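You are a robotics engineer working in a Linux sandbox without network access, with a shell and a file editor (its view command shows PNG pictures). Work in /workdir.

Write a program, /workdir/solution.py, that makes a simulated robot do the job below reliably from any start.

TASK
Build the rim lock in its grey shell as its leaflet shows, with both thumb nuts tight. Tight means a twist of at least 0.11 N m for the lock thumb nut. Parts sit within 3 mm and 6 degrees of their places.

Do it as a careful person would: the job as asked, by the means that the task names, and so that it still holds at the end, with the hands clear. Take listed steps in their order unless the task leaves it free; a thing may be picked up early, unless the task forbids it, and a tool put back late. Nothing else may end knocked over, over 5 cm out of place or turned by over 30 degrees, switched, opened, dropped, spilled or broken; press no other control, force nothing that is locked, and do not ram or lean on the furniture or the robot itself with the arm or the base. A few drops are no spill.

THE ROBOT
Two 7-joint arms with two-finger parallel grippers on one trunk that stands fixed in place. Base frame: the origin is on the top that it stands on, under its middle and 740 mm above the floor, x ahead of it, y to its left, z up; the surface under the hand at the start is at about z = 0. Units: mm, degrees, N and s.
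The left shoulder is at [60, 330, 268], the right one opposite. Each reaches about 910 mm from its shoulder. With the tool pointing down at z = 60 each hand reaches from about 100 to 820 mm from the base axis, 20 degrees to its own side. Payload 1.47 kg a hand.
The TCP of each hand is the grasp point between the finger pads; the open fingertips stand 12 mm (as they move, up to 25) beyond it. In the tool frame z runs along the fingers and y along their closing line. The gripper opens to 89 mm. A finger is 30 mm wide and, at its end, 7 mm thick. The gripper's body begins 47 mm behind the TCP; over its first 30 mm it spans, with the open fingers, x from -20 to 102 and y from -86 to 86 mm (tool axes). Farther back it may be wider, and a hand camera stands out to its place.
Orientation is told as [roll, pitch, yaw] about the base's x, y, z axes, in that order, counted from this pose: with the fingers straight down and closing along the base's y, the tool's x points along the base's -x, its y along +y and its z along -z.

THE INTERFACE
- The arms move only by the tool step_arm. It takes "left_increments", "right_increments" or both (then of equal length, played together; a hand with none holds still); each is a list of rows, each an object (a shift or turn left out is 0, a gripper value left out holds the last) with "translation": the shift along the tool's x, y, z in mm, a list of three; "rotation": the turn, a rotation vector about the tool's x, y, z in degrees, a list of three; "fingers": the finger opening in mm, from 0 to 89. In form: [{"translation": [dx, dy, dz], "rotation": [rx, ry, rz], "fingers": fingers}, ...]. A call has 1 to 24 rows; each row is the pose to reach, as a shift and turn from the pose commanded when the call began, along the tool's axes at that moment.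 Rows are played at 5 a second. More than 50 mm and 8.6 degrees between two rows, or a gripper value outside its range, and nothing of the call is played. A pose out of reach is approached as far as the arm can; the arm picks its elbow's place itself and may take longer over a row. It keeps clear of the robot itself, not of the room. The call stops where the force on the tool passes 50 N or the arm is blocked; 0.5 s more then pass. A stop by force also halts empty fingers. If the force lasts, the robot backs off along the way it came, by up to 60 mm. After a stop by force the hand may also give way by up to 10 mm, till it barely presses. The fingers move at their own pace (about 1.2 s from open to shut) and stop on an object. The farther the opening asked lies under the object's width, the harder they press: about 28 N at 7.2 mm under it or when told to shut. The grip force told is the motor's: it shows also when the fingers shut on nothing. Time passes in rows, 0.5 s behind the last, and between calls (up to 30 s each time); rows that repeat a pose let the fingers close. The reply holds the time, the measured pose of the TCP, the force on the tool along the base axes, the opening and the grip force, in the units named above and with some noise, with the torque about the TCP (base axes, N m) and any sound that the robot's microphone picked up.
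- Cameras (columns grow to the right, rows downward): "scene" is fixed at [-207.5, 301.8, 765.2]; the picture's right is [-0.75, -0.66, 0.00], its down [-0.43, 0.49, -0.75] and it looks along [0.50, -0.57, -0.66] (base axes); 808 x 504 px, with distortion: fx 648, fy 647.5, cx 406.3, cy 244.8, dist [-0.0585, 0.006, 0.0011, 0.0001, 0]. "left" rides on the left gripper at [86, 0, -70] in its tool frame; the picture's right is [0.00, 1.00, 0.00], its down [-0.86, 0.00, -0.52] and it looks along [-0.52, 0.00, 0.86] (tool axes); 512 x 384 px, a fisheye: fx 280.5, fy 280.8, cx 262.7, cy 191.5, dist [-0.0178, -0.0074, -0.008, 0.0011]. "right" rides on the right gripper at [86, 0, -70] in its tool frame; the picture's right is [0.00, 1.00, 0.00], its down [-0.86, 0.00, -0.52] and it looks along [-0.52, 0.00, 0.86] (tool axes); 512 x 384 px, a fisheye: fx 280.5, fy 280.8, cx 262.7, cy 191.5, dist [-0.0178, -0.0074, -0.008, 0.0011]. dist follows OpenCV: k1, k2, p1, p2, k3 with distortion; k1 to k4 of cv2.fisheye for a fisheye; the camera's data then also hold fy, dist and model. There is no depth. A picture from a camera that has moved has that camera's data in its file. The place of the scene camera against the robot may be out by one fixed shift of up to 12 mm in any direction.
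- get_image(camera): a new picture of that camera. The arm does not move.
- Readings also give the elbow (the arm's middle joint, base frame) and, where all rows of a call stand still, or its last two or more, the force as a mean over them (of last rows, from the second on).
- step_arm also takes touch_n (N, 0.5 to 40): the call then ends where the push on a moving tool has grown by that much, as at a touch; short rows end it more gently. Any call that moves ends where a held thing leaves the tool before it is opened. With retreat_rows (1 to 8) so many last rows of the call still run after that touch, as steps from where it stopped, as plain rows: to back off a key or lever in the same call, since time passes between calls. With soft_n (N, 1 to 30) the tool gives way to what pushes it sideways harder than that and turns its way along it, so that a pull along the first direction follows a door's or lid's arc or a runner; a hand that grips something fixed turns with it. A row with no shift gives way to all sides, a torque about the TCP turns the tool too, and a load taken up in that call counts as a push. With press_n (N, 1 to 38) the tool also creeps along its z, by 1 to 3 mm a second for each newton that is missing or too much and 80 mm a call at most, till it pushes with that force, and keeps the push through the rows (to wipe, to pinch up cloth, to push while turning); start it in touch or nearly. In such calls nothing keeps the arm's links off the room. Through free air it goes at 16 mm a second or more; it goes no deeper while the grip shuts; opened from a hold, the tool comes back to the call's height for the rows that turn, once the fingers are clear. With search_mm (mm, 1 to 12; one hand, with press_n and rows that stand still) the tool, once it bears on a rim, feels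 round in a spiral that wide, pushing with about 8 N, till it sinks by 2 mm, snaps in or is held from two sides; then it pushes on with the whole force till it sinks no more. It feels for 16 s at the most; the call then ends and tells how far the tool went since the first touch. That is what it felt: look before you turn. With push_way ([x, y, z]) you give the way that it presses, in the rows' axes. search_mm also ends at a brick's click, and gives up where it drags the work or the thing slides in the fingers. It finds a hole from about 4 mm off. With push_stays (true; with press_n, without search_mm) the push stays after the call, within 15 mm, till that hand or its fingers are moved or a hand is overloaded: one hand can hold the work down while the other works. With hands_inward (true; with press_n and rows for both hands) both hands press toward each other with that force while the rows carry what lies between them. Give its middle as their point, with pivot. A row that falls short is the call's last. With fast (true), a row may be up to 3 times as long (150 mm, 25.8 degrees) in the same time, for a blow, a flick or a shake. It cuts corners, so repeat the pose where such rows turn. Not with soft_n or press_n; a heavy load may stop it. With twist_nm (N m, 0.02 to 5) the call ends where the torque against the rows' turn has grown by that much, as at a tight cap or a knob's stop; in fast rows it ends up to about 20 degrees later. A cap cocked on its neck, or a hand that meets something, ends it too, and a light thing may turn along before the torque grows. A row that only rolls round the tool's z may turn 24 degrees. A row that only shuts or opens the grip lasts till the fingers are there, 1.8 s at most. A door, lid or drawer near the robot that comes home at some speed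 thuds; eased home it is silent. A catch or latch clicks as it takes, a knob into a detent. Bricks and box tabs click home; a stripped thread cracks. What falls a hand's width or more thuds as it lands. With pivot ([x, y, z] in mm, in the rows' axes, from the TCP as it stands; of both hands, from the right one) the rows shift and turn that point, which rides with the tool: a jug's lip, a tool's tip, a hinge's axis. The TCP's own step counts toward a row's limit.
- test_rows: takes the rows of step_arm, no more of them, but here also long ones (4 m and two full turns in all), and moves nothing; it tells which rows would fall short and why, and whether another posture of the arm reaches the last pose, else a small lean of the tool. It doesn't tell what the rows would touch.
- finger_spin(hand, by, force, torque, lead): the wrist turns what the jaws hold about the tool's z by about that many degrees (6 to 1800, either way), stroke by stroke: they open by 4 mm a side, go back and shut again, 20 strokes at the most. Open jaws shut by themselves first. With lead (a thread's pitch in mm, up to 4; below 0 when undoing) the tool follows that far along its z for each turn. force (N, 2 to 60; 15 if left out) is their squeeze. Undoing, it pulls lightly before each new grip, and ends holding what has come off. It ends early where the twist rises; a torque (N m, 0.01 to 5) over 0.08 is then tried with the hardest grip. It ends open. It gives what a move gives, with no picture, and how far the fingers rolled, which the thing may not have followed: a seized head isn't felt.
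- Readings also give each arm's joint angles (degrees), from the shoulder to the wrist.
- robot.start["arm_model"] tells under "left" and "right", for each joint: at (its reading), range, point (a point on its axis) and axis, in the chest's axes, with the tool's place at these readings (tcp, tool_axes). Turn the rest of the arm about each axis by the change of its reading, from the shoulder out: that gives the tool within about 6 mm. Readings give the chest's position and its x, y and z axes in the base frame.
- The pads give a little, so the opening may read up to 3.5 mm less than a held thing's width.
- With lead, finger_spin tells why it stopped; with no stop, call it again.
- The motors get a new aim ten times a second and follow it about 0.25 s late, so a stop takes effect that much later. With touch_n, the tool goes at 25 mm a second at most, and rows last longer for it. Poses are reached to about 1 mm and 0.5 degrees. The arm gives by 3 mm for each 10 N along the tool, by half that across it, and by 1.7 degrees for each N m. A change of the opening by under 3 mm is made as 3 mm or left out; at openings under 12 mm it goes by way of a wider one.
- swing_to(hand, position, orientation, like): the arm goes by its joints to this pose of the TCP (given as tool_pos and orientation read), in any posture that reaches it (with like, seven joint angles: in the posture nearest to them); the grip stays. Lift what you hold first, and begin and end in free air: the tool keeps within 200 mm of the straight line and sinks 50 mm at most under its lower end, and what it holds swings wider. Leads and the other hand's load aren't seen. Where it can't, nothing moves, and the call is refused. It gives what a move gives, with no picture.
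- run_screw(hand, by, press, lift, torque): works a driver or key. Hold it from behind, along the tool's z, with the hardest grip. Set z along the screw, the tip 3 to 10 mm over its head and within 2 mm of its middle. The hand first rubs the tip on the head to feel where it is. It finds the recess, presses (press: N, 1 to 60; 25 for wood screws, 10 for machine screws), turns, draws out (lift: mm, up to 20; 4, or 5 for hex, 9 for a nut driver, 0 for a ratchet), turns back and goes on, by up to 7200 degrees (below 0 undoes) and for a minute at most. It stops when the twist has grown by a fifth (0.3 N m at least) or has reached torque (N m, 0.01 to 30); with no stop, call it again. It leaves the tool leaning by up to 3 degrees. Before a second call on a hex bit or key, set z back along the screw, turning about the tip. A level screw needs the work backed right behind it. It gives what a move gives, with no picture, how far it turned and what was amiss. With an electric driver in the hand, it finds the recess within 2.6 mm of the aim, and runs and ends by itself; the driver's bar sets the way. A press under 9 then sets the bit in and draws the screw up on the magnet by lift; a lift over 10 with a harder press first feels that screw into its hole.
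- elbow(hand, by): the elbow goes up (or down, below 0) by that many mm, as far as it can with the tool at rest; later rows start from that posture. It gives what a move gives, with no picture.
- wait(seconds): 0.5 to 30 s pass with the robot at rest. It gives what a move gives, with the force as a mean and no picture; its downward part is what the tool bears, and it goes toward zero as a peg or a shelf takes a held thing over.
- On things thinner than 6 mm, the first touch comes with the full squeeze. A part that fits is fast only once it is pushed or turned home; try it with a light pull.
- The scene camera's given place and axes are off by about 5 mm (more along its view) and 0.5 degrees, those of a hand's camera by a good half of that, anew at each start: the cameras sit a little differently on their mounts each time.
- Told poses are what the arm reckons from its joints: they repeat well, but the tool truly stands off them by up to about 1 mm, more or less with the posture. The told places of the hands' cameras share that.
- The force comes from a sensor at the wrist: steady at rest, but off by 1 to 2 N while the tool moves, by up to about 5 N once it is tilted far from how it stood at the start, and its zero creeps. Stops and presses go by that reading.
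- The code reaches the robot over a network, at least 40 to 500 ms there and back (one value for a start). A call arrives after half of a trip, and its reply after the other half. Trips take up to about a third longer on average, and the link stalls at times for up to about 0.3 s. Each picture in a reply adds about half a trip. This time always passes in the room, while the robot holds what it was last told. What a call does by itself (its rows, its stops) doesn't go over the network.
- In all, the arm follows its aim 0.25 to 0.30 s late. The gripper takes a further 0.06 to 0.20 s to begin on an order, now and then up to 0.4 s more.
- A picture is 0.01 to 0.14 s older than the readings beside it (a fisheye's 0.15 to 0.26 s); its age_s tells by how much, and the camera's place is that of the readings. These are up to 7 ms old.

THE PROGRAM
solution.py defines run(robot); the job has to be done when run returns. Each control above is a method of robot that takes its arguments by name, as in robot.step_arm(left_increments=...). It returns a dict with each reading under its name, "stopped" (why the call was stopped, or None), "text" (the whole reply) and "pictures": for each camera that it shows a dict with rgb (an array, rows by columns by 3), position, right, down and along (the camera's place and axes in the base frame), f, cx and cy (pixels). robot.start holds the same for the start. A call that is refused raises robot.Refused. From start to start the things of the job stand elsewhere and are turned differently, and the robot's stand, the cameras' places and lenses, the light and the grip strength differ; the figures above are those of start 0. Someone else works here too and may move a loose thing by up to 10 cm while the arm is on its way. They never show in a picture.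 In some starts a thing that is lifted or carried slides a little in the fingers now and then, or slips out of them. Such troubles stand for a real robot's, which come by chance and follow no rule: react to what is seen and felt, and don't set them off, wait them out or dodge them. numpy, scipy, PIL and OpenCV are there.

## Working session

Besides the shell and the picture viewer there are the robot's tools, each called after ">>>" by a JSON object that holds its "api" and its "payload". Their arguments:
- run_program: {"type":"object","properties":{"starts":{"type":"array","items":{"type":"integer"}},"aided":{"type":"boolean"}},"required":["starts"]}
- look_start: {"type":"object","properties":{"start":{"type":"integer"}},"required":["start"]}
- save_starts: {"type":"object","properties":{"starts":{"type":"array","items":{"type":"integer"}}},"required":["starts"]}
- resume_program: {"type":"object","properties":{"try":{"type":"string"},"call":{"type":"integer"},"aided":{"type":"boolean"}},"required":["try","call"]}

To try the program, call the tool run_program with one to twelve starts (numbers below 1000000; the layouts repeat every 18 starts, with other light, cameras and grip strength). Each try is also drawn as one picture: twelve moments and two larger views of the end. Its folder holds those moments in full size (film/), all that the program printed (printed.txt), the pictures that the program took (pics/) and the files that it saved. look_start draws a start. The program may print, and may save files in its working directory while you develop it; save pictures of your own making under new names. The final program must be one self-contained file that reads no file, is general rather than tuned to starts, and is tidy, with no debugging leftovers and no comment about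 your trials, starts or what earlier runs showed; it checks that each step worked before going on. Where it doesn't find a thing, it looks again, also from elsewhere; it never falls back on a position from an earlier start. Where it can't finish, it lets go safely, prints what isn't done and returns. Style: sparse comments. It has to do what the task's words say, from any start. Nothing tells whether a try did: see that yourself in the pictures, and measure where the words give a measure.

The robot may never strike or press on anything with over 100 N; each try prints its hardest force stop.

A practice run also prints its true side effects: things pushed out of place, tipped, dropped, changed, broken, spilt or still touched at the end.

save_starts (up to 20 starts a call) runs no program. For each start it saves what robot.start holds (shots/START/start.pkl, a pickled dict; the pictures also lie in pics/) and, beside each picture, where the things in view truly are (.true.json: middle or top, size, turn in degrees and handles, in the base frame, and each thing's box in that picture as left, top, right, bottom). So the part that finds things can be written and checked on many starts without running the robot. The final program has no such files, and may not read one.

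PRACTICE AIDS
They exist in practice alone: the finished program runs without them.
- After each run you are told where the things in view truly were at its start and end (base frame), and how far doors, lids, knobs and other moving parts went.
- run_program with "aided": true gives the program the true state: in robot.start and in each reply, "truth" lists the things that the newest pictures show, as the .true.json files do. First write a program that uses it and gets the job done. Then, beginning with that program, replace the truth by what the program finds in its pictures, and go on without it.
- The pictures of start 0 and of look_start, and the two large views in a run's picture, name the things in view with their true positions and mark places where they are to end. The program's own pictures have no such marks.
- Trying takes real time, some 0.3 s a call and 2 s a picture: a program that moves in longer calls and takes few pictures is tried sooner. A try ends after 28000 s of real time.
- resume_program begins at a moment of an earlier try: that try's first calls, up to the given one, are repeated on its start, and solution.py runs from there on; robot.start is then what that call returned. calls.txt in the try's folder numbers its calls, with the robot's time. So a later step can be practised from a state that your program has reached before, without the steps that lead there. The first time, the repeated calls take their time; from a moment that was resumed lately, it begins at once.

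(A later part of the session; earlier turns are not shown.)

```bash
cd /workdir && cat src/a_geom.py src/b_shape.py src/c_view.py
```

```text
"""Builds the rim lock: finds each part with the hand cameras, fits a shape to it and sets it in by sight and touch."""
import functools
import itertools

import cv2
import numpy as np
from numpy.linalg import inv
from scipy import ndimage, spatial
from scipy.spatial.transform import Rotation

UP = np.array([0.0, 0.0, 1.0])
DOWN = np.diag([-1.0, 1.0, -1.0])


class Trouble(Exception):
    """A step did not work."""


class NoWay(Trouble):
    """The arm can't get there."""


class Missing(Trouble):
    """A part is nowhere to be seen."""


# ---------------------------------------------------------------- poses

def turn(vector):
    return Rotation.from_rotvec(vector, degrees=True).as_matrix()


def turn_vector(R):
    return Rotation.from_matrix(R[:3, :3]).as_rotvec(degrees=True)


def frame(p=(0, 0, 0), R=None):
    T = np.eye(4)
    T[:3, 3] = p
    if R is not None:
        T[:3, :3] = R
    return T


def flat(x, y, z=0.0, yaw=0.0):
    return frame((x, y, z), turn([0, 0, yaw]))


def twist(v):
    return frame(v[:3], turn(v[3:]))


def untwist(T):
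    return np.r_[T[:3, 3], turn_vector(T)]


def apply(T, P):
    return np.asarray(P, float) @ T[:3, :3].T + T[:3, 3]


def moved(T, shift):
    return frame(T[:3, 3] + shift, T[:3, :3])


def raised(T, dz):
    return moved(T, UP * dz)


def wrap(a):
    return (a + 180) % 360 - 180


def bearing(v):
    return np.degrees(np.arctan2(v[1], v[0]))


def heading(a):
    return np.array([np.cos(np.radians(a)), np.sin(np.radians(a)), 0.0])


def yaw_of(T):
    return bearing(T[:3, 0])


def tilt_of(T):
    return np.degrees(np.arccos(np.clip(T[2, 2], -1, 1)))


def tool(yaw, pitch=0.0, roll=0.0):
    return Rotation.from_euler("xyz", [roll, pitch, yaw], degrees=True).as_matrix() @ DOWN


def gap(A, B):
    """Distance and angle between two poses."""
    return np.linalg.norm(A[:3, 3] - B[:3, 3]), np.linalg.norm(turn_vector(inv(A) @ B))


def unit(v):
    return v / np.maximum(np.linalg.norm(v, axis=-1, keepdims=True), 1e-9)


# ---------------------------------------------------------------- shapes

def rect(x0, x1, y0, y1):
    return [(x0, y0), (x1, y0), (x1, y1), (x0, y1)]


def circle(x, y, r, n=24):
    return [(x + r * np.cos(a), y + r * np.sin(a)) for a in np.arange(n) * 2 * np.pi / n]


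def rounded(x0, x1, y0, y1, r):
    corners = [(x0 + r, y0 + r), (x1 - r, y0 + r), (x1 - r, y1 - r), (x0 + r, y1 - r)]
    return [(x + r * np.cos(a), y + r * np.sin(a)) for k, (x, y) in enumerate(corners)
            for a in np.radians(180 + 90 * k + np.linspace(0, 90, 5))]


class Shape:
    """A rigid thing made of convex solids, with sample points along the edges that a camera can see."""

    def __init__(self, colour=None, step=2.0):
        self.colour, self.step = colour, step
        self.solids, self.corners, self.patches, self.tubes = [], [], [], []
        self.points, self.tangents = np.zeros((0, 3)), np.zeros((0, 3))

    def count(self, length):
        return max(1, int(round(length / self.step)))

    def line(self, a, b):
        a, b = np.array(a, float), np.array(b, float)
        n = self.count(np.linalg.norm(b - a))
        self.points = np.vstack([self.points, a + np.outer((np.arange(n) + 0.5) / n, b - a)])
        self.tangents = np.vstack([self.tangents, np.tile(unit(b - a), (n, 1))])
        return self

    def outline(self, poly, z):
        for a, b in zip(poly, poly[1:] + poly[:1]):
            self.line((*a, z), (*b, z))
        return self

    def ring(self, x, y, r, z):
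        n = max(12, self.count(2 * np.pi * r))
        return self.outline(circle(x, y, r / np.cos(np.pi / n), n), z)

    def painted(self, colour):
        self.colour = colour
        return self

    def patch(self, poly, z, colour):
        self.patches.append((np.c_[poly, np.full(len(poly), z)], colour))
        return self

    def solid(self, poly, z0, z1):
        p = np.array(poly, float)
        side = unit(np.roll(p, -1, 0) - p)
        normals = np.vstack([np.c_[side[:, 1], -side[:, 0], np.zeros(len(p))], UP, -UP])
        self.solids.append((normals, np.r_[np.sum(normals[:-2, :2] * p, 1), z1, -z0]))
        self.corners.append(np.vstack([np.c_[p, np.full(len(p), z)] for z in (z0, z1)]))
        self.patches.append((self.corners[-1], self.colour))
        return self

    def prism(self, poly, z0, z1, foot=True):
        self.solid(poly, z0, z1).outline(poly, z1)
        if foot:
            self.outline(poly, z0)
        if len(poly) < 7 and z1 - z0 > 5:
            for p in poly:
                self.line((*p, z0), (*p, z1))
        return self

    def box(self, x0, x1, y0, y1, z0, z1, foot=True):
        return self.prism(rect(x0, x1, y0, y1), z0, z1, foot)

    def tube(self, x, y, r, z0, z1, r1=None, ends=(True, True)):
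        r1 = r if r1 is None else r1
        self.tubes.append((x, y, r, z0, r1, z1, self.count(z1 - z0)))
        for k in range(1 if r1 == r else 3):
            a, b = (0, 1) if r1 == r else (k / 3, (k + 1) / 3)
            self.solid(circle(x, y, min(r + (r1 - r) * a, r + (r1 - r) * b), 12), z0 + (z1 - z0) * a, z0 + (z1 - z0) * b)
        for show, radius, z in zip(ends, (r, r1), (z0, z1)):
            if show:
                self.ring(x, y, radius, z)
        return self

    def edges(self, eye):
        """Edge points and their tangents, with the outlines of round pieces as seen from eye."""
        points, tangents = [self.points], [self.tangents]
        for x, y, r0, z0, r1, z1, n in self.tubes:
            d = np.hypot(eye[0] - x, eye[1] - y)
            c = (r0 + (r1 - r0) * (eye[2] - z0) / (z1 - z0)) / max(d, 1e-6)
            if abs(c) < 0.97:
                for side in (1, -1):
                    u = heading(bearing(eye - (x, y, 0)) + side * np.degrees(np.arccos(c)))
                    a, b = (x, y, z0) + u * r0, (x, y, z1) + u * r1
                    points.append(a + np.outer((np.arange(n) + 0.5) / n, b - a))
                    tangents.append(np.tile(unit(b - a), (n, 1)))
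        return np.vstack(points), np.vstack(tangents)

    def hides(self, P, eye, margin=-0.12):
        """Which of the points P are behind or inside this shape, seen from eye (all in its own frame)."""
        hidden = np.zeros(len(P), bool)
        for normals, offsets in self.solids:
            room = offsets + margin - P @ normals.T
            rate = (eye - P) @ normals.T
            rate[np.abs(rate) < 1e-9] = 1e-9
            t = room / rate
            hidden |= np.where(rate < 0, t, 0).max(1).clip(0) < np.where(rate > 0, t, 1).min(1).clip(None, 1)
        return hidden

    def depth(self, P):
        """Roughly the distance of the points from the shape; below 0 inside."""
        return np.min([(P @ normals.T - offsets).max(1) for normals, offsets in self.solids], 0)

    def skin(self, step):
        """Points all over the solids, about step apart."""
        points = []
        for corners in self.corners:
            poly, z0, z1 = corners[:len(corners) // 2, :2], corners[0, 2], corners[-1, 2]
            rim = np.vstack([np.linspace(a, b, int(np.linalg.norm(b - a) / step) + 1, endpoint=False)
                             for a, b in zip(poly, np.roll(poly, -1, 0))])
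            points += [np.c_[rim, np.full(len(rim), z)] for z in np.linspace(z0, z1, int((z1 - z0) / step) + 2)]
            inner = np.mgrid[tuple(slice(low + step / 2, high, step) for low, high in zip(poly.min(0), poly.max(0)))].reshape(2, -1).T
            inner = inner[[cv2.pointPolygonTest(poly.astype(np.float32), tuple(p), False) > 0 for p in inner]]
            points += [np.c_[inner, np.full(len(inner), z)] for z in (z0, z1)]
        return np.vstack(points)

    @property
    def vertices(self):
        return np.vstack(self.corners)


# ---------------------------------------------------------------- pictures

def reach_of_tips(width):
    """How far the fingertips stand beyond the TCP at this opening."""
    return np.sqrt(55.0 ** 2 - (width / 2 - 9.0) ** 2) - 30.0


@functools.cache
def hand_shape(width):
    """The hand at this opening: fingers, their ribs and their linkages; then body, wrist, camera and bracket."""
    tip, shape = reach_of_tips(width), Shape()
    for inner, outer, x, z0, z1 in ((0, 7, 14.3, 43, 0), (6, 14.4, 12, 43, 7.8), (0, 20, 16, 78, 42), (18, 44, 16, 105, 54)):
        for side in (1, -1):
            y0, y1 = sorted((side * (width / 2 + inner), side * (width / 2 + outer)))
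            shape.solid(rect(-x, x, y0, y1), tip - z0, tip - z1)
    shape.solid(rect(-36, 36, -56, 56), -150, -51).solid(circle(0, 0, 54, 8), -300, -150)
    return shape.solid(rect(72, 110, -16, 16), -105, -62).solid(rect(30, 100, -12, 12), -145, -88)


CAMERA = frame((86, 0, -70), turn([0, -31.1, 0]) @ turn([0, 0, 90]))


class View:
    """A picture from a hand's camera. mount is the camera's error on its bracket, shared by all its pictures."""

    def __init__(self, picture, mount, hand, width):
        self.rgb = picture["rgb"]
        self.image = cv2.GaussianBlur(self.rgb.astype(np.float32), (0, 0), 0.6)
        self.told = hand @ CAMERA
        self.focal = np.array([picture["f"], picture["fy"]])
        self.centre = np.array([picture["cx"], picture["cy"]])
        self.dist = np.array(picture["dist"], float)
        self.mount, self.hand, self.width = mount, hand, width
        self.slack = np.zeros(6)
        self.clear = self.clear_pixels()
        self.colours = None

    @property
    def pose(self):
        return self.told @ twist(self.mount + self.slack)

    @property
    def eye(self):
        return self.pose[:3, 3]

    def pixels(self, P, pose=None):
        q = apply(inv(self.pose if pose is None else pose), P)
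        k, r = self.dist, np.maximum(np.hypot(q[..., 0], q[..., 1]), 1e-9)
        a = np.minimum(np.arctan2(r, q[..., 2]), 1.3)
        a2 = a * a
        scale = a * (1 + a2 * (k[0] + a2 * (k[1] + a2 * (k[2] + a2 * k[3])))) / r
        return self.centre + self.focal * q[..., :2] * scale[..., None]

    def clear_pixels(self):
        """The pixels that show neither the lens's rim nor the hand itself."""
        h, w = self.rgb.shape[:2]
        v, u = np.mgrid[:h, :w]
        hidden = (np.hypot(u - self.centre[0], v - self.centre[1]) > self.focal[0] * 0.95).astype(np.uint8)
        hidden[[0, -1]] = hidden[:, [0, -1]] = 1
        for block in hand_shape(round(self.width)).corners[:8] + [np.array([(x, y, -56) for x in (-30, 24) for y in (-60, 60)])]:
            cv2.fillConvexPoly(hidden, cv2.convexHull(self.pixels(apply(self.hand, block)).round().astype(np.int32)), 1)
        return 1 - cv2.dilate(hidden, np.ones((5, 5), np.uint8))

    def without(self, clouds):
        """The clear pixels that none of the clouds of points covers."""
        clear = self.clear.copy()
        for points in clouds:
            points = points[(points - self.eye) @ self.pose[:3, 2] > 10]
            if len(points) > 2:
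                hull = cv2.convexHull(self.pixels(points).round().astype(np.int32))
                cv2.polylines(cv2.fillConvexPoly(clear, hull, 0), [hull], True, 0, 3)
        return clear

    def shows(self, uv, clear=None):
        h, w = self.clear.shape
        clear = self.clear if clear is None else clear
        return clear[uv[..., 1].round().astype(int).clip(0, h - 1), uv[..., 0].round().astype(int).clip(0, w - 1)] > 0

    def sample(self, uv, image=None):
        grid = uv.reshape(len(uv), -1, 2).astype(np.float32)
        image = self.image if image is None else image
        out = cv2.remap(image, grid[..., 0], grid[..., 1], cv2.INTER_LINEAR, borderMode=cv2.BORDER_REPLICATE)
        return out.reshape(uv.shape[:-1] + image.shape[2:])

    def visible(self, P, things):
        """Which world points are in the picture and behind none of the things, given as (shape, pose)."""
        seen = self.shows(self.pixels(P))
        for shape, T in things:
            back = inv(T)
            seen[seen] = ~shape.hides(apply(back, P[seen]), apply(back, self.eye))
        return seen

    def edges(self, shape, T, others=()):
        """The shape's visible edge points: their indices, world places, pixels and normals in the picture."""
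        P, tangents = shape.edges(apply(inv(T), self.eye))
        P, tangents = apply(T, P), tangents @ T[:3, :3].T
        index = np.flatnonzero(self.visible(P, [(shape, T), *others]))
        P = P[index]
        uv = self.pixels(P)
        along = self.pixels(P + tangents[index] * 0.2) - uv
        return index, P, uv, unit(along) @ np.array([[0.0, 1.0], [-1.0, 0.0]])

    def slopes(self, uv, normals, reach):
        """The strength of the picture's edges across the given normals, in half-pixel steps out to reach."""
        steps = np.arange(-reach - 1, reach + 1.01, 0.5)
        side = normals[:, ::-1] * (1, -1)
        grid = uv[:, None, None] + normals[:, None, None] * steps[:, None, None] + side[:, None, None] * np.array([[-1.3], [0], [1.3]])
        profile = self.sample(grid).mean(2)
        step = np.linalg.norm(profile[:, 2:] - profile[:, :-2], axis=2)
        return steps[1:-1], step / np.sqrt(profile[:, 1:-1].mean(2) / 100 + 0.15)

    def nearest_edges(self, uv, normals, reach):
        """Offset (pixels) and strength of the likeliest edge near each point."""
        steps, s = self.slopes(uv, normals, reach)
        a, b, c = s[:, :-2], s[:, 1:-1], s[:, 2:]
        merit = np.where((b >= a) & (b >= c), np.sqrt(b), 0) * np.exp(-0.5 * (steps[1:-1] / (0.7 * reach)) ** 2)
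        rows, k = np.arange(len(uv)), merit.argmax(1)
        a, b, c = a[rows, k], b[rows, k], c[rows, k]
        offset = steps[1:-1][k] + 0.25 * ((a - c) / np.minimum(a - 2 * b + c, -1e-6)).clip(-1, 1)
        return offset, np.where(merit[rows, k] > 0, b, 0)

    def pull(self, P, uv, normals):
        """How each point's pixel moves along its normal as the point moves in the world."""
        return np.stack([np.sum((self.pixels(P + 0.1 * e) - uv) * normals, 1) / 0.1 for e in np.eye(3)], 1)


# ---------------------------------------------------------------- fitting shapes to pictures

EDGE = 9.0


def motion_rows(P, pull, T):
    """Pixel motion for a small shift (mm) and turn (degrees) about the frame T, in its axes."""
    return np.hstack([pull @ T[:3, :3], np.radians(np.cross(P - T[:3, 3], pull) @ T[:3, :3])])


def robust_step(J, offsets, weights, state, sigma, scale):
    """The step that best explains the offsets, where state + step is held towards 0 with spread sigma."""
    free = sigma > 0
    J, step = J[:, free], np.zeros(len(sigma))
    for k in range(6):
        r = offsets - J @ step[free]
        w = weights / (1 + (r / (scale * (2 if k < 2 else 1))) ** 2) ** 2
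        H = (J.T * w) @ J + np.diag(sigma[free] ** -2.0)
        step[free] = np.linalg.solve(H, (J.T * w) @ offsets - state[free] * sigma[free] ** -2.0)
    return step


def edge_weight(strength):
    return strength ** 4 / (strength ** 4 + EDGE ** 4)


def fit_group(things, views, sigma, axes, others=(), reaches=(5, 3, 2, 1.5, 1.5)):
    """The common motion that lays the edges of the things on those in the views. sigma is its freedom in the axes given."""
    sigma, motion = np.array(sigma, float), np.eye(4)
    for reach in reaches:
        rows, offsets, weights = [], [], []
        group = [(shape, motion @ T) for shape, T in things]
        for view, (k, (shape, T)) in itertools.product(views, enumerate(group)):
            _, P, uv, normals = view.edges(shape, T, [*others, *group[:k], *group[k + 1:]])
            if len(P):
                offset, strength = view.nearest_edges(uv, normals, reach)
                rows.append(motion_rows(P, view.pull(P, uv, normals), motion @ axes))
                offsets.append(offset)
                weights.append(edge_weight(strength))
        if not rows:
            break
        step = robust_step(np.vstack(rows), np.concatenate(offsets), np.concatenate(weights),
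                           untwist(inv(axes) @ motion @ axes), sigma, reach / 2)
        motion = motion @ axes @ twist(step) @ inv(axes)
    return motion


def fit(shape, T, views, sigma, others=(), reaches=(5, 3, 2, 1.5, 1.5), axes=None):
    return fit_group([(shape, T)], views, sigma, T if axes is None else axes, others, reaches) @ T


def agreement(shape, T, views, others=()):
    """The share of the shape's visible edges that the pictures bear out, and how many edge points that rests on."""
    marks = [np.zeros(0)]
    for view in views:
        _, P, uv, normals = view.edges(shape, T, others)
        if len(P):
            offset, strength = view.nearest_edges(uv, normals, 2)
            marks.append(edge_weight(strength) * np.exp(-0.5 * (offset / 0.8) ** 2))
    marks = np.concatenate(marks)
    return marks.sum() / (len(marks) + 5), len(marks)


def calibrate(shape, T, views, height, reaches=(8, 6, 4, 3, 3, 2, 2, 1.5, 1.5)):
    """Fits a level shape and the camera's mount together. height is the doubt about the shape's z."""
    mount, n = views[0].mount, len(views)
    for view in views:
        view.slack[:] = 0
    for reach in reaches:
        sigma = np.r_[30, 30, height, 0, 0, 10, 4, 4, 7, [0.5] * 3, np.tile([0.25] * 3 + [0.03] * 3, n) * (reach < 2)]
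        rows, offsets, weights = [], [], []
        for i, view in enumerate(views):
            _, P, uv, normals = view.edges(shape, T)
            if not len(P):
                continue
            offset, strength = view.nearest_edges(uv, normals, reach)
            pull, J = view.pull(P, uv, normals), np.zeros((len(P), len(sigma)))
            J[:, :6] = motion_rows(P, pull, T)
            J[:, 6:12] = J[:, 12 + 6 * i:18 + 6 * i] = -motion_rows(P, pull, view.pose)
            rows.append(J)
            offsets.append(offset)
            weights.append(edge_weight(strength))
        state = np.r_[np.zeros(6), mount, np.concatenate([view.slack for view in views])]
        step = robust_step(np.vstack(rows), np.concatenate(offsets), np.concatenate(weights), state, sigma, reach / 2)
        T = T @ twist(step[:6])
        mount += step[6:12]
        for i, view in enumerate(views):
            view.slack += step[12 + 6 * i:18 + 6 * i]
    return T
```

```bash
cd /workdir && cat src/d_colour.py src/d_parts.py src/d_table.py
```

```text
# ---------------------------------------------------------------- finding things by colour

TABLE, BRASS, COPPER, RED, GREY, DARK, WOOD, PAPER, BARE = range(9)


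def ramp(x, low, high):
    return np.clip((x - low) / (high - low), 0, 1)


def tones(view):
    """Red against green, blue against green and brightness, as logarithms."""
    r, g, b = np.moveaxis(np.log(cv2.GaussianBlur(view.image, (0, 0), 0.6) + 2), 2, 0)
    return r - g, b - g, g


def table_tint(views):
    """The commonest tint in the views."""
    bins, counts = np.linspace(-0.6, 0.4, 201), 0
    for view in views:
        red, blue, light = tones(view)
        use = (view.clear > 0) & (light > 3.7) & (light < 5.3)
        counts = counts + np.histogram2d(red[use], blue[use], (bins, bins))[0]
    return bins[list(np.unravel_index(ndimage.gaussian_filter(counts, 3).argmax(), counts.shape))] + 0.0025


def colours(view, tint):
    """For each pixel, how well it matches each of the colours, from 0 to 255. They are judged against the table."""
    if view.colours is None:
        red, blue, light = tones(view)
        table = (view.clear > 0) & (np.hypot(red - tint[0], blue - tint[1]) < 0.05) & (light > 3.5)
        own = [np.median(x[table]) for x in (red, blue, light)] if table.sum() > 3000 else [*tint, 4.8]
        red, blue, light = red - own[0], blue - own[1], light - own[2]
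        glare = ramp(view.image[..., :2].min(2), 225, 250)
        brass = ramp(-blue - red, 0.06, 0.24) * ramp(blue, -1.7, -1.35)
        view.colours = (255 * np.dstack([
            ramp(np.hypot(red, blue), 0.14, 0.06) * (1 - glare),
            np.maximum(brass, 0.8 * glare),
            np.maximum(ramp(red, 0.5, 0.66) * ramp(-blue, 0.2, 0.35), ramp(view.image[..., 0], 215, 245) * ramp(red + blue, 0.05, 0.12) * ramp(red, 0.2, 0.3)),
            ramp(np.minimum(red, red + 1.5 * blue), 0.18, 0.45),
            ramp(np.minimum(red, blue), 0.015, 0.055) * ramp(red, 0.35, 0.22),
            ramp(-light, 0.6, 1.1),
            ramp(red, 0.12, 0.22) * ramp(-blue, 0.02, 0.1) * (1 - brass),
            ramp(red, 0.04, 0.08) * ramp(red, 0.3, 0.2) * ramp(blue, -0.06, 0.0) * ramp(light, 0.0, 0.2)])).astype(np.uint8)
    return view.colours


class Chart:
    """The colours on a level plane, put together from the views that look most nearly straight down on each spot.

    BARE is high where any view shows the table. What the known clouds of points cover is left out.
    """

    def __init__(self, views, tint, low, high, z, cell, known=()):
        self.cell = cell
        x, y = np.meshgrid(np.arange(low[0], high[0], cell), np.arange(low[1], high[1], cell))
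        self.points = np.dstack([x, y, np.full_like(x, z)]).astype(np.float32)
        total, weights, bare = np.zeros((*x.shape, 8), np.float32), np.zeros(x.shape, np.float32), np.zeros(x.shape, np.float32)
        for view in views:
            reach = 2 * (view.eye[2] - z)
            box = np.ix_(np.abs(y[:, 0] - view.eye[1]) < reach, np.abs(x[0] - view.eye[0]) < reach)
            points = self.points[box]
            if points.size:
                uv, ray = view.pixels(points), view.eye - points
                distance = np.linalg.norm(ray, axis=2)
                seen = view.shows(uv, view.without(known)) & (ray[..., 2] > 0.45 * distance)
                found = view.sample(uv, colours(view, tint)) / np.float32(255)
                weight = (seen * (ray[..., 2] / distance) ** 6 * (300 / distance) ** 4).astype(np.float32)
                total[box] += found * weight[..., None]
                weights[box] += weight
                bare[box] = np.maximum(bare[box], cv2.blur(found[..., TABLE] * seen, (2, 2)))
        self.seen = weights > 0
        self.layers = [*np.moveaxis(total / np.maximum(weights, 1e-12)[..., None], 2, 0).copy(), bare]

    def matches(self, shape, poses, count=4):
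        """The best places for the shape in any of these poses about the origin, as (score, pose), best first."""
        best, which = np.full(self.seen.shape, -1.0, np.float32), np.zeros(self.seen.shape, int)
        for k, T in enumerate(poses):
            score = sum(cv2.filter2D(self.layers[colour], -1, kernel, borderType=cv2.BORDER_CONSTANT)
                        for colour, kernel in stencil(shape, T, self.cell).items())
            which[score > best] = k
            best = np.maximum(best, score)
        rows, columns = np.nonzero((best == ndimage.maximum_filter(best, int(16 / self.cell) + 1)) & (best > 0.1))
        order = np.argsort(-best[rows, columns])[:count]
        return [(best[i, j], moved(poses[which[i, j]], self.points[i, j] * (1, 1, 0))) for i, j in zip(rows[order], columns[order])]


def paint(size, outlines):
    """A map of colour + 1 from (pixels, colour) pairs, the later over the earlier; 0 is nothing and 10 any colour."""
    labels = np.zeros(size, np.uint8)
    for pixels, colour in outlines:
        cv2.fillConvexPoly(labels, cv2.convexHull((pixels * 16).round().astype(np.int32)), 10 if colour is None else colour + 1, shift=4)
    return labels


def rewards(labels, near, far):
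    """Weights for each colour that reward a painted map's look and punish its main colour in the halo from near to far."""
    away = cv2.distanceTransform((labels == 0).astype(np.uint8), cv2.DIST_L2, 3)
    halo = (away > near) & (away < far)
    halo = halo / np.float32(max(halo.sum(), 1))
    areas = {colour: np.sum(labels == colour + 1) for colour in range(9) if np.any(labels == colour + 1)}
    total = sum(area ** 0.5 for area in areas.values())
    weights = {colour: (labels == colour + 1) / np.float32(area ** 0.5 * total) for colour, area in areas.items()}
    if areas:
        weights[max(areas, key=areas.get)] -= 0.8 * halo
    return weights, halo


def stencil(shape, T, cell, fine=3):
    """The rewards for the shape as seen from above, about the origin."""
    patches = sorted(((apply(T, P), colour) for P, colour in shape.patches), key=lambda patch: patch[0][:, 2].max())
    half = int(max(np.abs(P[:, :2]).max() for P, _ in patches) / cell + 9 / cell) + 1
    size = 2 * half + 1
    labels = paint((size * fine, size * fine), [((P[:, :2] / cell + half + 0.5) * fine - 0.5, colour) for P, colour in patches])
    weights, halo = rewards(labels, 2.5 * fine / cell, 8 * fine / cell)
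    body = (labels > 0) & (labels != BARE + 1)
    weights[BARE] = weights.get(BARE, 0.35 * halo) - body * 0.7 / body.sum()
    return {colour: cv2.resize(weight.astype(np.float32), (size, size), interpolation=cv2.INTER_AREA) * fine ** 2
            for colour, weight in weights.items()}


def likeness(shape, T, view, tint, known=()):
    """How well the view's colours fit the shape at T, and on how many pixels that rests."""
    eye = apply(inv(T), view.eye)
    patches = sorted(shape.patches, key=lambda patch: np.sign(eye[2]) * patch[0][:, 2].max())
    labels = paint(view.clear.shape, [(view.pixels(apply(T, P)), colour) for P, colour in patches])
    x, y, w, h = cv2.boundingRect(labels)
    box = np.s_[max(y - 16, 0):y + h + 16, max(x - 16, 0):x + w + 16]
    labels, clear = labels[box], view.without(known)[box]
    scale = view.focal[0] / np.linalg.norm(eye)
    found = colours(view, tint)[box] * clear[..., None]
    score = sum(np.sum(found[..., colour] * weight) for colour, weight in rewards(labels, 1 + 1.5 * scale, 2 + 5 * scale)[0].items())
    body = (labels > 0) & (labels < 10)
    return score / 255, body.sum() * (np.sum(clear[body]) / max(body.sum(), 1)) ** 4


# ---------------------------------------------------------------- the kit
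# The shell's frame: origin in the middle of its floor, x away from the faceplate, y towards the latch.

STUDS = ((-40.1, 3.0), (58.1, -28.0))


def shell_shape():
    shape = Shape(WOOD, 3).box(-100, 100, -75, 75, -21.5, -5)
    for x, side in itertools.product((-48, 48), (1, -1)):
        shape.solid(rect(x - 14, x + 14, *sorted((side * 56, side * 70))), -5, 5)
    shape.painted(GREY).solid(rect(-78, 78, -56, 56), -5, 0).solid(rect(75.1, 78, -56, 56), 0, 20)
    for side in (1, -1):
        shape.solid(rect(-75, 78, *sorted((side * 53.1, side * 56))), 0, 20)
        shape.line((78, side * 56, -5), (78, side * 56, 20)).line((-28, side * 56, -5), (28, side * 56, -5))
        shape.line((side * 78, -56, -5), (side * 78, 56, -5))
        shape.box(-21.7, -12.3, *sorted((33.1 + side * 4.6, 33.1 + side * 7.4)), 0, 5.5, False)
        shape.box(44.5, 75, *sorted((33.1 + side * 5.7, 33.1 + side * 8.5)), 0, 5.5, False)
    for x, y in ((78, 56), (75.1, 53.1)):
        shape.line((-75, -y, 20), (x, -y, 20)).line((x, -y, 20), (x, y, 20)).line((-75, y, 20), (x, y, 20))
    shape.ring(12, 4, 12.7, 5).ring(12, 4, 10.05, 5).tube(16, -28, 2.1, 0, 18, ends=(False, True))
    for x, y in STUDS:
        shape.tube(x, y, 4.3, 0, 20, ends=(True, False)).tube(x, y, 2.8, 20, 31, ends=(False, False))
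    for y0, y1 in ((-56, -42.8), (-13.2, 23.2), (42.9, 56)):
        shape.painted(BRASS).box(-78, -75.1, y0, y1, -2, 20, False)
    return shape


def leaflet_shape():
    """The sheet leans back on its stand; the frame lies in the middle of its lower edge."""
    shape = Shape(PAPER, 8).patch(rect(-231, 231, -20, 60), 0, BARE).patch(rect(-213, 213, -2, 188), 1, None)
    shape.patch(rect(-211, 211, 0, 60), 2, PAPER)
    for a, b in itertools.pairwise([(-211, 0, 0), (211, 0, 0), (211, 148, 268), (-211, 148, 268), (-211, 0, 0)]):
        shape.line(a, b)
    return shape


def leaflet_skin():
    face = [(x, 0.55 * z - 2, z) for x in np.linspace(-213, 213, 43) for z in np.linspace(0, 272, 32)]
    ends = [(x, y, z) for x in (-213, 213) for z in np.linspace(0, 272, 28) for y in np.arange(0.55 * z, 195, 10)]
    return np.array(face + ends + [(x, 195, z) for x in np.linspace(-213, 213, 29) for z in np.linspace(0, 272, 19)])


def dead_bolt_shape():
    shape = Shape(BRASS).box(-53.3, -14.9, -13.8, 13.8, 0, 16.5).box(-14.9, 53.6, -12.1, 12.1, 0, 2.9)
    return shape.ring(46.6, 0, 3.2, 2.9).painted(None).tube(4.8, -0.3, 2, 2.9, 16.5)


def lever_shape(colour, outer, inner):
    shape = Shape(colour).prism(rounded(-33.15, 33.15, -12.1, 12.1, 5.2), 0, 3)
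    for hole in (circle(23.1, 0, 3.3, 12), rect(-23.9, -14.25, *outer), rect(-4.7, 2.7, *inner)):
        shape.outline(hole, 3).patch(hole, 3.01, None)
    return shape


def latch_shape():
    shape = Shape(BRASS).prism([(-62.1, -8.9), (-32.3, -8.9), (-32.3, 8.9), (-50.4, 8.9)], 0, 16.5)
    return shape.box(-32.3, 61.9, -4.05, 4.05, 0.4, 11.7).box(54.1, 61.9, -16.9, -4.05, 0.4, 11.7)


def spring_shape():
    shape = Shape(RED, 1.5).box(-16.8, -13.2, -4.8, 4.8, 0, 9.6).box(13.2, 16.8, -4.8, 4.8, 0, 9.6)
    return shape.painted(None).solid(rect(-13.2, 13.2, -3, 3), 2, 8)


def follower_shape():
    body = rounded(-9.15, 9.15, -9.15, 9.15, 5)[:5] + circle(0, 0, 9.15, 20)[15:] + circle(0, 0, 9.15, 20)[:6] + rounded(-9.15, 9.15, -9.15, 9.15, 5)[15:]
    shape = Shape(GREY, 1.5).prism(body, 0, 19.7, False).outline(rect(-4.3, 4.3, -4.3, 4.3), 19.7)
    shape.solid(rect(-2.7, 2.7, 8.5, 22.2), 8, 16.3).outline(rect(-2.7, 2.7, 8.5, 22.2), 16.3)
    return shape.patch(rect(-4.3, 4.3, -4.3, 4.3), 19.71, DARK)


def cover_shape():
    shape = Shape(GREY, 3).box(-78.2, 78.2, -56.2, 56.2, 0, 2.8, False)
    for x, y in STUDS:
        shape.ring(x, y, 2.5, 2.8)
    return shape.painted(BRASS).tube(12, 4, 16.1, 2.8, 16).ring(12, 4, 6.6, 16).patch(circle(12, 4, 6.6), 16.01, None)


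def nut_shape():
    shape = Shape(BRASS, 1.5).tube(0, 0, 9.65, 4.8, 14).solid(circle(0, 0, 6, 8), 0, 4.8)
    return shape.ring(0, 0, 2.2, 14).patch(circle(0, 0, 2.5), 14.01, DARK)


def spindle_shape(step):
    return Shape(None, step).box(-3.9, 3.9, -3.9, 3.9, 0, 31.8)


def knob_shape():
    shape = spindle_shape(2.0).painted(BRASS).tube(0, 0, 10.7, 31.8, 45, ends=(True, False))
    return shape.tube(0, 0, 19.4, 51.4, 60.8, 23.4).tube(0, 0, 23.4, 60.8, 71, 20.1, (False, True)).solid(circle(0, 0, 12, 8), 71, 75)


AROUND = tuple(range(0, 360, 15))


class Grip:
    """A way to hold a part: where, across which direction and how wide.

    The fingertips hold at the height tip; where floor is given they first feel for that height. spare is the room a
    side to let go with in the shell; a grip without it only serves to fetch the part.
    """

    def __init__(self, x, y, across, width, floor, tip, spare=None, turns=(0, 180)):
        self.x, self.y, self.across, self.width = x, y, across, width
        self.floor, self.tip, self.spare, self.turns = floor, tip, spare, turns

    def hold(self, extra, lean):
        """The tool's pose in the part's frame. A leaning finger takes the part near its lowest corner."""
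        R = tool(self.across - 90 + extra, lean)
        edge = np.array([14.0 * np.sign(-R[2, 0]), 0, 0]) if lean else np.zeros(3)
        corner = np.array([self.x, self.y, self.tip]) + R @ edge * (1, 1, 0) * (1 - min(abs(lean) / 45, 0.6))
        return frame(corner - R @ (edge + (0, 0, reach_of_tips(self.width))), R)


class Part:
    """A part of the kit, and where it is thought to be.

    face is the height that shows most from above, period the turn after which it looks the same, drop how far above
    its seat the hand has to let it go, and tilts how far from level it may lie.
    """

    def __init__(self, name, shape, face, seat=np.eye(4), grips=(), period=360, heights=(0,), drop=0.0, tilts=0.0, doubts=(0, 180)):
        self.name, self.shape, self.face, self.seat, self.grips = name, shape, face, seat, grips
        self.period, self.drop, self.tilts, self.doubts = period, drop, tilts, doubts
        self.rests = [flat(0, 0, z) for z in heights]
        self.skin = shape.skin(3.0)
        self.centre, self.length = (self.skin.min(0) + self.skin.max(0)) / 2, np.ptp(self.skin[:, :2], axis=0).max()
        self.clears = (33 if seat[2, 3] > 18 else 36 if period == 90 else 20) - seat[2, 3]
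        self.pose, self.seated = None, False

    @property
    def thing(self):
        return self.shape, self.pose

    @property
    def middle(self):
        return apply(self.pose, self.centre)

    @property
    def cloud(self):
        return apply(self.pose, np.vstack([self.shape.vertices, self.skin[::25]]))

    @property
    def is_nut(self):
        return self.period == 1

    @property
    def is_knob(self):
        return self.period == 90

    def seats(self):
        """The poses in the shell's frame that all look the same."""
        return [self.seat @ flat(0, 0, 0, a) for a in range(0, 360, max(self.period, 15))]


def kit():
    """The parts in the leaflet's order."""
    parts = [Part("dead bolt", dead_bolt_shape(), 10, flat(-30.6, -28),
                  [Grip(-34.1, 0, 0, 39, None, 9.8, 3.5), Grip(-28, 0, 90, 27.8, 0, 3)])]
    for k, (name, colour, outer, inner) in enumerate((("brass", BRASS, (-2.9, 4.9), (-2.6, 6.6)), ("black", DARK, (-3.7, 3.1), (-5.6, 3.9)),
                                                      ("copper", COPPER, (-2.9, 3.4), (-4.3, 5.2)))):
        seat = flat(16, -28, 3 * k + 3, (np.mean(outer) + 0.4) * 1.35) @ flat(-23.1, 0)
        grips = [Grip(-1, 0, 90, 24.3, 0, -0.1, 3), Grip(0, 0, 0, 66.4, 0, -0.1)]
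        parts.append(Part(f"{name} lever", lever_shape(colour, outer, inner), 3, seat, grips, heights=(16, 0), drop=9.3 - 3 * k))
    parts += [Part("latch bolt", latch_shape(), 11, flat(-26.7, 33.1), [Grip(-13, 0, 90, 8.2, 0, 2, 1.9)]),
              Part("latch spring", spring_shape(), 8, flat(55.8, 33.1), [Grip(0, 0, 90, 9.7, 0, 4.6, 1.5), Grip(0, 0, 0, 33.8, 0, 1)],
                   180, drop=1.2, doubts=(0,)),
              Part("follower", follower_shape(), 18, flat(12, 4), [Grip(0, -2.5, 0, 18.3, 0, 13, 2.5), Grip(0, 6.5, 90, 31.3, 0, 4)],
                   doubts=(0, 90, 180, 270)),
              Part("cover", cover_shape(), 3, flat(0, 0, 20), [Grip(12, 4, 18, 32.2, 2.8, 4, 5, AROUND)], heights=(8,), tilts=6)]
    parts += [Part(f"{name} thumb nut", nut_shape(), 12, flat(x, y, 22.8), [Grip(0, 0, 0, 19.3, 0, 3.5, 4, AROUND)], 1, drop=4.7, doubts=(0,))
              for name, (x, y) in zip(("first", "second"), STUDS)]
    return parts + [Part("knob", knob_shape(), 64, flat(12, 4, 4.5), [Grip(0, 0, 0, 46.8, None, 47, 6, AROUND)], 90, doubts=(0,))]
```

```bash
cd /workdir && cat src/e_arm.py src/f_bench.py
```

```text
# ---------------------------------------------------------------- the arms

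def wrist_turn(base, T):
    """The tool's turn away from the wrist's middle, at which the camera is on the side away from the shoulder."""
    axis = np.cross(UP, -T[:3, 2])
    upright = turn(-unit(axis) * np.degrees(np.arccos(np.clip(-T[2, 2], -1, 1)))) @ T[:3, :3]
    return wrap(bearing(upright[:, 0]) - bearing(T[:3, 3] - 150 * T[:3, 2] - base))


class Link:
    """The connection to the robot, with its newest readings."""

    def __init__(self, robot):
        self.robot, self.readings = robot, robot.start

    def call(self, name, **arguments):
        self.readings = getattr(self.robot, name)(**arguments)
        return self.readings


class Arm:
    """One arm: its kinematics, its moves and its camera. aim is the pose last commanded."""

    def __init__(self, link, name):
        self.link, self.name = link, name
        start = link.robot.start
        model, chest = start["arm_model"][name], frame(start["chest position"], np.array(start["chest axes"]).T)
        self.zero, self.limits = np.array(model["at"]), np.array(model["range"])
        self.pivots, self.axes = apply(chest, model["point"]), unit(np.array(model["axis"]) @ chest[:3, :3].T)
        self.home = chest @ frame(model["tcp"], Rotation.from_matrix(np.array(model["tool_axes"]).T).as_matrix())
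        self.base = self.pivots[0] * (1, 1, 0)
        self.sense = np.sign(self.axes[0, 2])
        self.mount = np.zeros(6)
        self.aim = self.pose

    def read(self, key):
        return self.link.readings[f"{self.name}_{key}"]

    @property
    def pose(self):
        roll, pitch, yaw = self.read("orientation")
        return frame(self.read("tool_pos"), tool(yaw, pitch, roll))

    @property
    def width(self):
        return self.read("gripper_width")

    @property
    def joints(self):
        return np.array(self.read("joint angles"))

    @property
    def force(self):
        return np.array(self.link.readings.get(f"{self.name}_mean force", self.read("ft_force")))

    def forward(self, q):
        """The tool's pose at these joint angles, with the joints' places and axes."""
        T, pivots, axes = np.eye(4), [], []
        for R, pivot, axis in zip(turn(self.axes * (q - self.zero)[:, None]), self.pivots, self.axes):
            pivots.append(apply(T, pivot))
            axes.append(T[:3, :3] @ axis)
            T = T @ frame(pivot - R @ pivot, R)
        return T @ self.home, np.array(pivots), np.array(axes)

    def posture(self, T, fold=2.5):
        """Joint angles for this pose with the elbow up and every joint off its end, or None."""
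        azimuth = bearing(T[:3, 3] - 150 * T[:3, 2] - self.base)
        q = np.array([azimuth * self.sense, 0, 0, 125, 0, 55, -wrist_turn(self.base, T) * self.sense])
        free = [0, 1, 3, 4, 5, 6]
        for _ in range(40):
            at, pivots, axes = self.forward(q)
            error = np.r_[T[:3, 3] - at[:3, 3], 4 * turn_vector(T[:3, :3] @ at[:3, :3].T)]
            if np.abs(error).max() < 0.2:
                low, high = (self.limits + [[10, -10], [8, -8], [0, 0], [42, -fold], [95, -95], [108, -20], [22, -22]]).T
                return q if np.all((low < q) & (q < high)) else None
            J = np.vstack([np.radians(np.cross(axes, at[:3, 3] - pivots)).T, 4 * axes.T])[:, free]
            step = np.linalg.solve(J.T @ J + 0.02 * np.eye(6), J.T @ error)
            q[free] += step * min(1, 25 / np.abs(step).max())
        return None

    def rows(self, poses, fingers=None):
        rows = []
        for T in poses:
            step = untwist(inv(self.aim) @ T)
            rows.append({"translation": step[:3].tolist(), "rotation": step[3:].tolist()})
            if fingers is not None:
                rows[-1]["fingers"] = float(np.clip(fingers, 0, 89))
        return rows

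    def play(self, poses, fingers=None, **options):
        """Moves through the poses. Returns why it was stopped, if it was."""
        for k in range(0, len(poses), 24):
            part = poses[k:k + 24]
            reply = self.link.call("step_arm", **{f"{self.name}_increments": self.rows(part, fingers)}, **options)
            distance, angle = gap(self.pose, part[-1])
            if (reply["stopped"] and "changed by" not in reply["stopped"]) or "thud" in reply["text"] or (not reply["stopped"] and (distance > 12 or angle > 3)): note("  STOP", reply["stopped"], distance, angle, self.pose[:3, 3], self.width, [l for l in reply["text"].split("\n") if "sound" in l or "thud" in l])  # DEBUG
            if reply["stopped"] or distance > 12 or angle > 3 or "press_n" in options:
                self.aim = self.pose
                return reply["stopped"] or ("fell short" if "press_n" not in options else None)
            self.aim = part[-1]
        return None

    def path(self, T, step):
        shift, spin = T[:3, 3] - self.aim[:3, 3], turn_vector(inv(self.aim) @ T)
        n = int(np.ceil(max(np.linalg.norm(shift) / step, np.linalg.norm(spin) / 7, 1e-3)))
        return [frame(self.aim[:3, 3] + shift * k / n, self.aim[:3, :3] @ turn(spin * k / n)) for k in range(1, n + 1)]

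    def line(self, T, fingers=None, step=25, rest=1, **options):
        return self.play(self.path(T, step) + [T] * rest, fingers, **options)

    def toward(self, T):
        """The aim that puts the tool at T, given how far it stands off its aim now."""
        return T @ inv(self.pose) @ self.aim

    def settle(self, T):
        for _ in range(3):
            distance, angle = gap(self.pose, T)
            if (distance < 0.2 and angle < 0.25) or self.line(self.toward(T), step=3, touch_n=8):
                break

    def feel(self, T, step=2.0, force=3.0):
        """Goes gently to T. True if it touched something on the way."""
        return bool(self.line(self.toward(T), step=step, touch_n=force))

    def grip(self, width, rows=2):
        self.play([self.aim] * rows, width)

    def swing(self, T, q):
        angles = Rotation.from_matrix(T[:3, :3] @ DOWN).as_euler("xyz", degrees=True)
        reply = self.link.call("swing_to", hand=self.name, position=T[:3, 3].tolist(), orientation=angles.tolist(), like=q.tolist())
        if reply["stopped"]: note("  SWING STOP", reply["stopped"], self.pose[:3, 3], self.width, [l for l in reply["text"].split("\n") if "sound" in l or "thud" in l])  # DEBUG
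        self.aim = self.pose if reply["stopped"] or gap(self.pose, T)[0] > 4 else T
        return reply["stopped"]

    def look(self):
        self.link.call("wait", seconds=0.5)
        reply = self.link.robot.get_image(camera=self.name)
        log_view(self, reply)  # DEBUG
        return View(reply["pictures"][self.name], self.mount, self.pose, self.width)


def viewing(point, R, distance, slant=31.0):
    """The tool pose, turned as R, whose camera has the point at this distance, slant degrees off the tool's z."""
    ray = np.array([-np.sin(np.radians(slant)), 0, np.cos(np.radians(slant))])
    return frame(point - R @ (CAMERA[:3, 3] + ray * distance), R)


# ---------------------------------------------------------------- the bench and the ways across it

def column(x, y, radius, top):
    return np.array([(*p, z) for p in circle(x, y, radius, 40) for z in np.arange(0, top, 10)])


def room_for(T, width, points):
    """The hand's distance from the nearest of the points, up to 40 mm."""
    q = apply(inv(T), points)
    q = q[(np.abs(q[:, 0] - 28) < 125) & (np.abs(q[:, 1]) < 130) & (q[:, 2] < 65) & (q[:, 2] > -340)]
    return min(hand_shape(round(width)).depth(q).min(), 40.0) if len(q) else 40.0


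def lowest(T, width, first=0):
    """The height of the hand's lowest corner, counting its solids from this one on."""
    return apply(T, np.vstack(hand_shape(round(width)).corners[first:]))[:, 2].min()


def backed(T, distance):
    return T @ frame((0, 0, -distance))


class Bench:
    """What is known of the things on the bench, and safe moves of the working arm among them."""

    def __init__(self, robot):
        self.link = Link(robot)
        self.arm, self.idle = Arm(self.link, "right"), Arm(self.link, "left")
        self.parts = kit()
        self.shell = Part("shell", shell_shape(), 0)
        self.posts = [np.vstack([column(0, 0, 58, 25), column(0, 0, 45, 420)])] + [column(*arm.base[:2], 66, 300) for arm in (self.arm, self.idle)]
        self.tall, self.blocks, self.views, self.tint = [], np.zeros((0, 3)), [], None
        self.held, self.inside, self.table = None, None, 0.0
        self.named = {part.name: part for part in self.parts}

    def located(self, *but):
        return [part for part in (self.shell, *self.parts) if part.pose is not None and part is not self.held and part not in but]

    def things(self, *but):
        return [part.thing for part in self.located(*but)]

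    def obstacles(self, *but):
        return np.vstack([points[points[:, 2] < top] for points, top in zip(self.posts, (420, 150, 300))] + self.tall +
                         [self.blocks] + [apply(part.pose, part.skin) for part in self.located(*but)])

    def is_free(self, T, points, margin, floor=0.0):
        """Whether the hand, with what it holds, keeps this far from the points and stays above floor."""
        if lowest(T, self.arm.width) < floor or room_for(T, self.arm.width, points) < margin:
            return False
        if self.held is None:
            return True
        pose = T @ self.inside
        q = apply(inv(pose), points)
        q = q[np.linalg.norm(q, axis=1) < 150]
        return apply(pose, self.held.shape.vertices)[:, 2].min() > floor and (not len(q) or self.held.shape.depth(q).min() > margin)

    def can_work_at(self, T):
        return self.arm.posture(T, 0) is not None and self.arm.posture(backed(T, 45)) is not None

    def swing_is_free(self, q0, q1, points):
        steps = int(np.abs(q1 - q0)[:6].max() / 2.5 + abs(q1[6] - q0[6]) / 15) + 2
        return all(self.is_free(self.arm.forward(q0 + (q1 - q0) * k / steps)[0], points, 9, 50) for k in range(1, steps))

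    def stations(self, poses):
        return [(T, q) for T, q in ((T, self.arm.posture(T)) for T in poses) if q is not None]

    def shaft(self, T):
        """Poses straight behind T, along the fingers."""
        return self.stations(backed(T, (z - T[2, 3]) / -T[2, 2]) for z in (110, 150) if z > T[2, 3] + 10 and T[2, 2] < -0.6)

    def heights(self, T):
        """Upright poses high above T, or as near that as the trunk allows."""
        base, spin = self.arm.base, wrist_turn(self.arm.base, T)
        azimuth, radius = bearing(T[:3, 3] - base), np.linalg.norm(T[:2, 3] - base[:2])
        return self.stations(frame(base + heading(a) * np.clip(radius, 240, 560 - z / 2) + UP * z, tool(a + 180 + spin))
                             for z in (200, 330) for a in {azimuth, min(azimuth, 50)})

    def travel(self, T):
        """Takes the hand to T, a pose in free air, by the lowest way that is clear."""
        arm, points = self.arm, self.obstacles()
        distance, angle = gap(arm.aim, T)
        if distance < 40 and angle < 12:
            return self.move(T)
        starts, ends, points = [(arm.aim, arm.joints)] + self.shaft(arm.aim), self.stations([T]), points[points[:, 2] > 25][::2]
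        if not ends:
            raise NoWay("out of reach")
        here, there = self.heights(arm.aim), self.heights(T)
        is_clear = functools.cache(lambda q0, q1: self.swing_is_free(np.array(q0), np.array(q1), points))
        middles = [()] + [(high,) for high in here + there] + list(itertools.product(here, there))
        routes = [(start, *middle, end) for start in starts for middle in middles for end in ends + self.shaft(T)]
        for route in sorted(routes, key=lambda route: sum(pose[2, 3] for pose, _ in route)):
            if all(is_clear(tuple(a[1]), tuple(b[1])) for a, b in itertools.pairwise(route)):
                if route[0] is not starts[0]:
                    self.move(route[0][0], rest=0)
                for pose, q in route[1:]:
                    if not self.hop(pose, q):
                        raise NoWay("the arm can't swing that way")
                return self.move(T) if gap(arm.aim, T)[0] > 1 else None
        raise NoWay("no clear way")

    def carry(self, q):
        """Follows the way of a swing at a slow pace."""
        arm, q0 = self.arm, self.arm.joints
        coarse = [arm.forward(q0 + (q - q0) * s)[0] for s in np.linspace(0, 1, 9)]
        n = int(8 * max(max(distance / 18, angle / 6) for distance, angle in itertools.starmap(gap, itertools.pairwise(coarse)))) + 1
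        error = untwist(inv(coarse[0]) @ arm.aim)
        if arm.play([arm.forward(q0 + (q - q0) * s)[0] @ twist(error * (1 - s)) for s in np.linspace(0, 1, n + 1)[1:]]):
            raise Trouble("stopped on the way")
        note("  carried", n, arm.joints - q)  # DEBUG

    def hop(self, T, q):
        if self.held:
            self.carry(q)
        try:
            if self.arm.swing(T, q):
                raise Trouble("stopped on the way")
        except self.link.robot.Refused:
            return False
        return True

    def move(self, T, rest=1, **options):
        if self.arm.line(T, rest=rest, **options):
            raise Trouble("stopped on the way")

    def views_from(self, poses):
        """Views from those of the poses that the hand can get to."""
        for T in poses:
            try:
                self.travel(T)
            except NoWay:
                continue
            yield self.arm.look()

    def viewpoints(self, point, distance, slant, spin, avoid=()):
        """Reachable poses that show the point from well clear of everything, best first; spin is the wrist turn wanted."""
        out, points = bearing(point - self.arm.base), self.obstacles()
        shifts = [np.zeros(3)] + [heading(out + a) * 55 for a in (180, 90, -90, 0)]
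        options = itertools.product((0, 45, -45, 90, -90, 130, -130), (0, 15, -15, -30), shifts)
        for turned, lean, shift in sorted(options, key=lambda o: abs(o[0] - spin) + 3 * abs(o[1]) + 1.5 * np.linalg.norm(o[2])):
            T = viewing(point + shift, turn(heading(out + 90) * -lean) @ tool(out + 180 + turned), distance, slant)
            eye = apply(T, CAMERA[:3, 3])
            if all(np.linalg.norm(view.eye - eye) > 45 for view in avoid) and self.arm.posture(T) is not None and self.is_free(T, points, 15, 60):
                yield T

    def view_of(self, *arguments):
        """A list of one view from the best viewpoint that the hand can get to, or of none."""
        return list(itertools.islice(self.views_from(itertools.islice(self.viewpoints(*arguments), 12)), 1))
```

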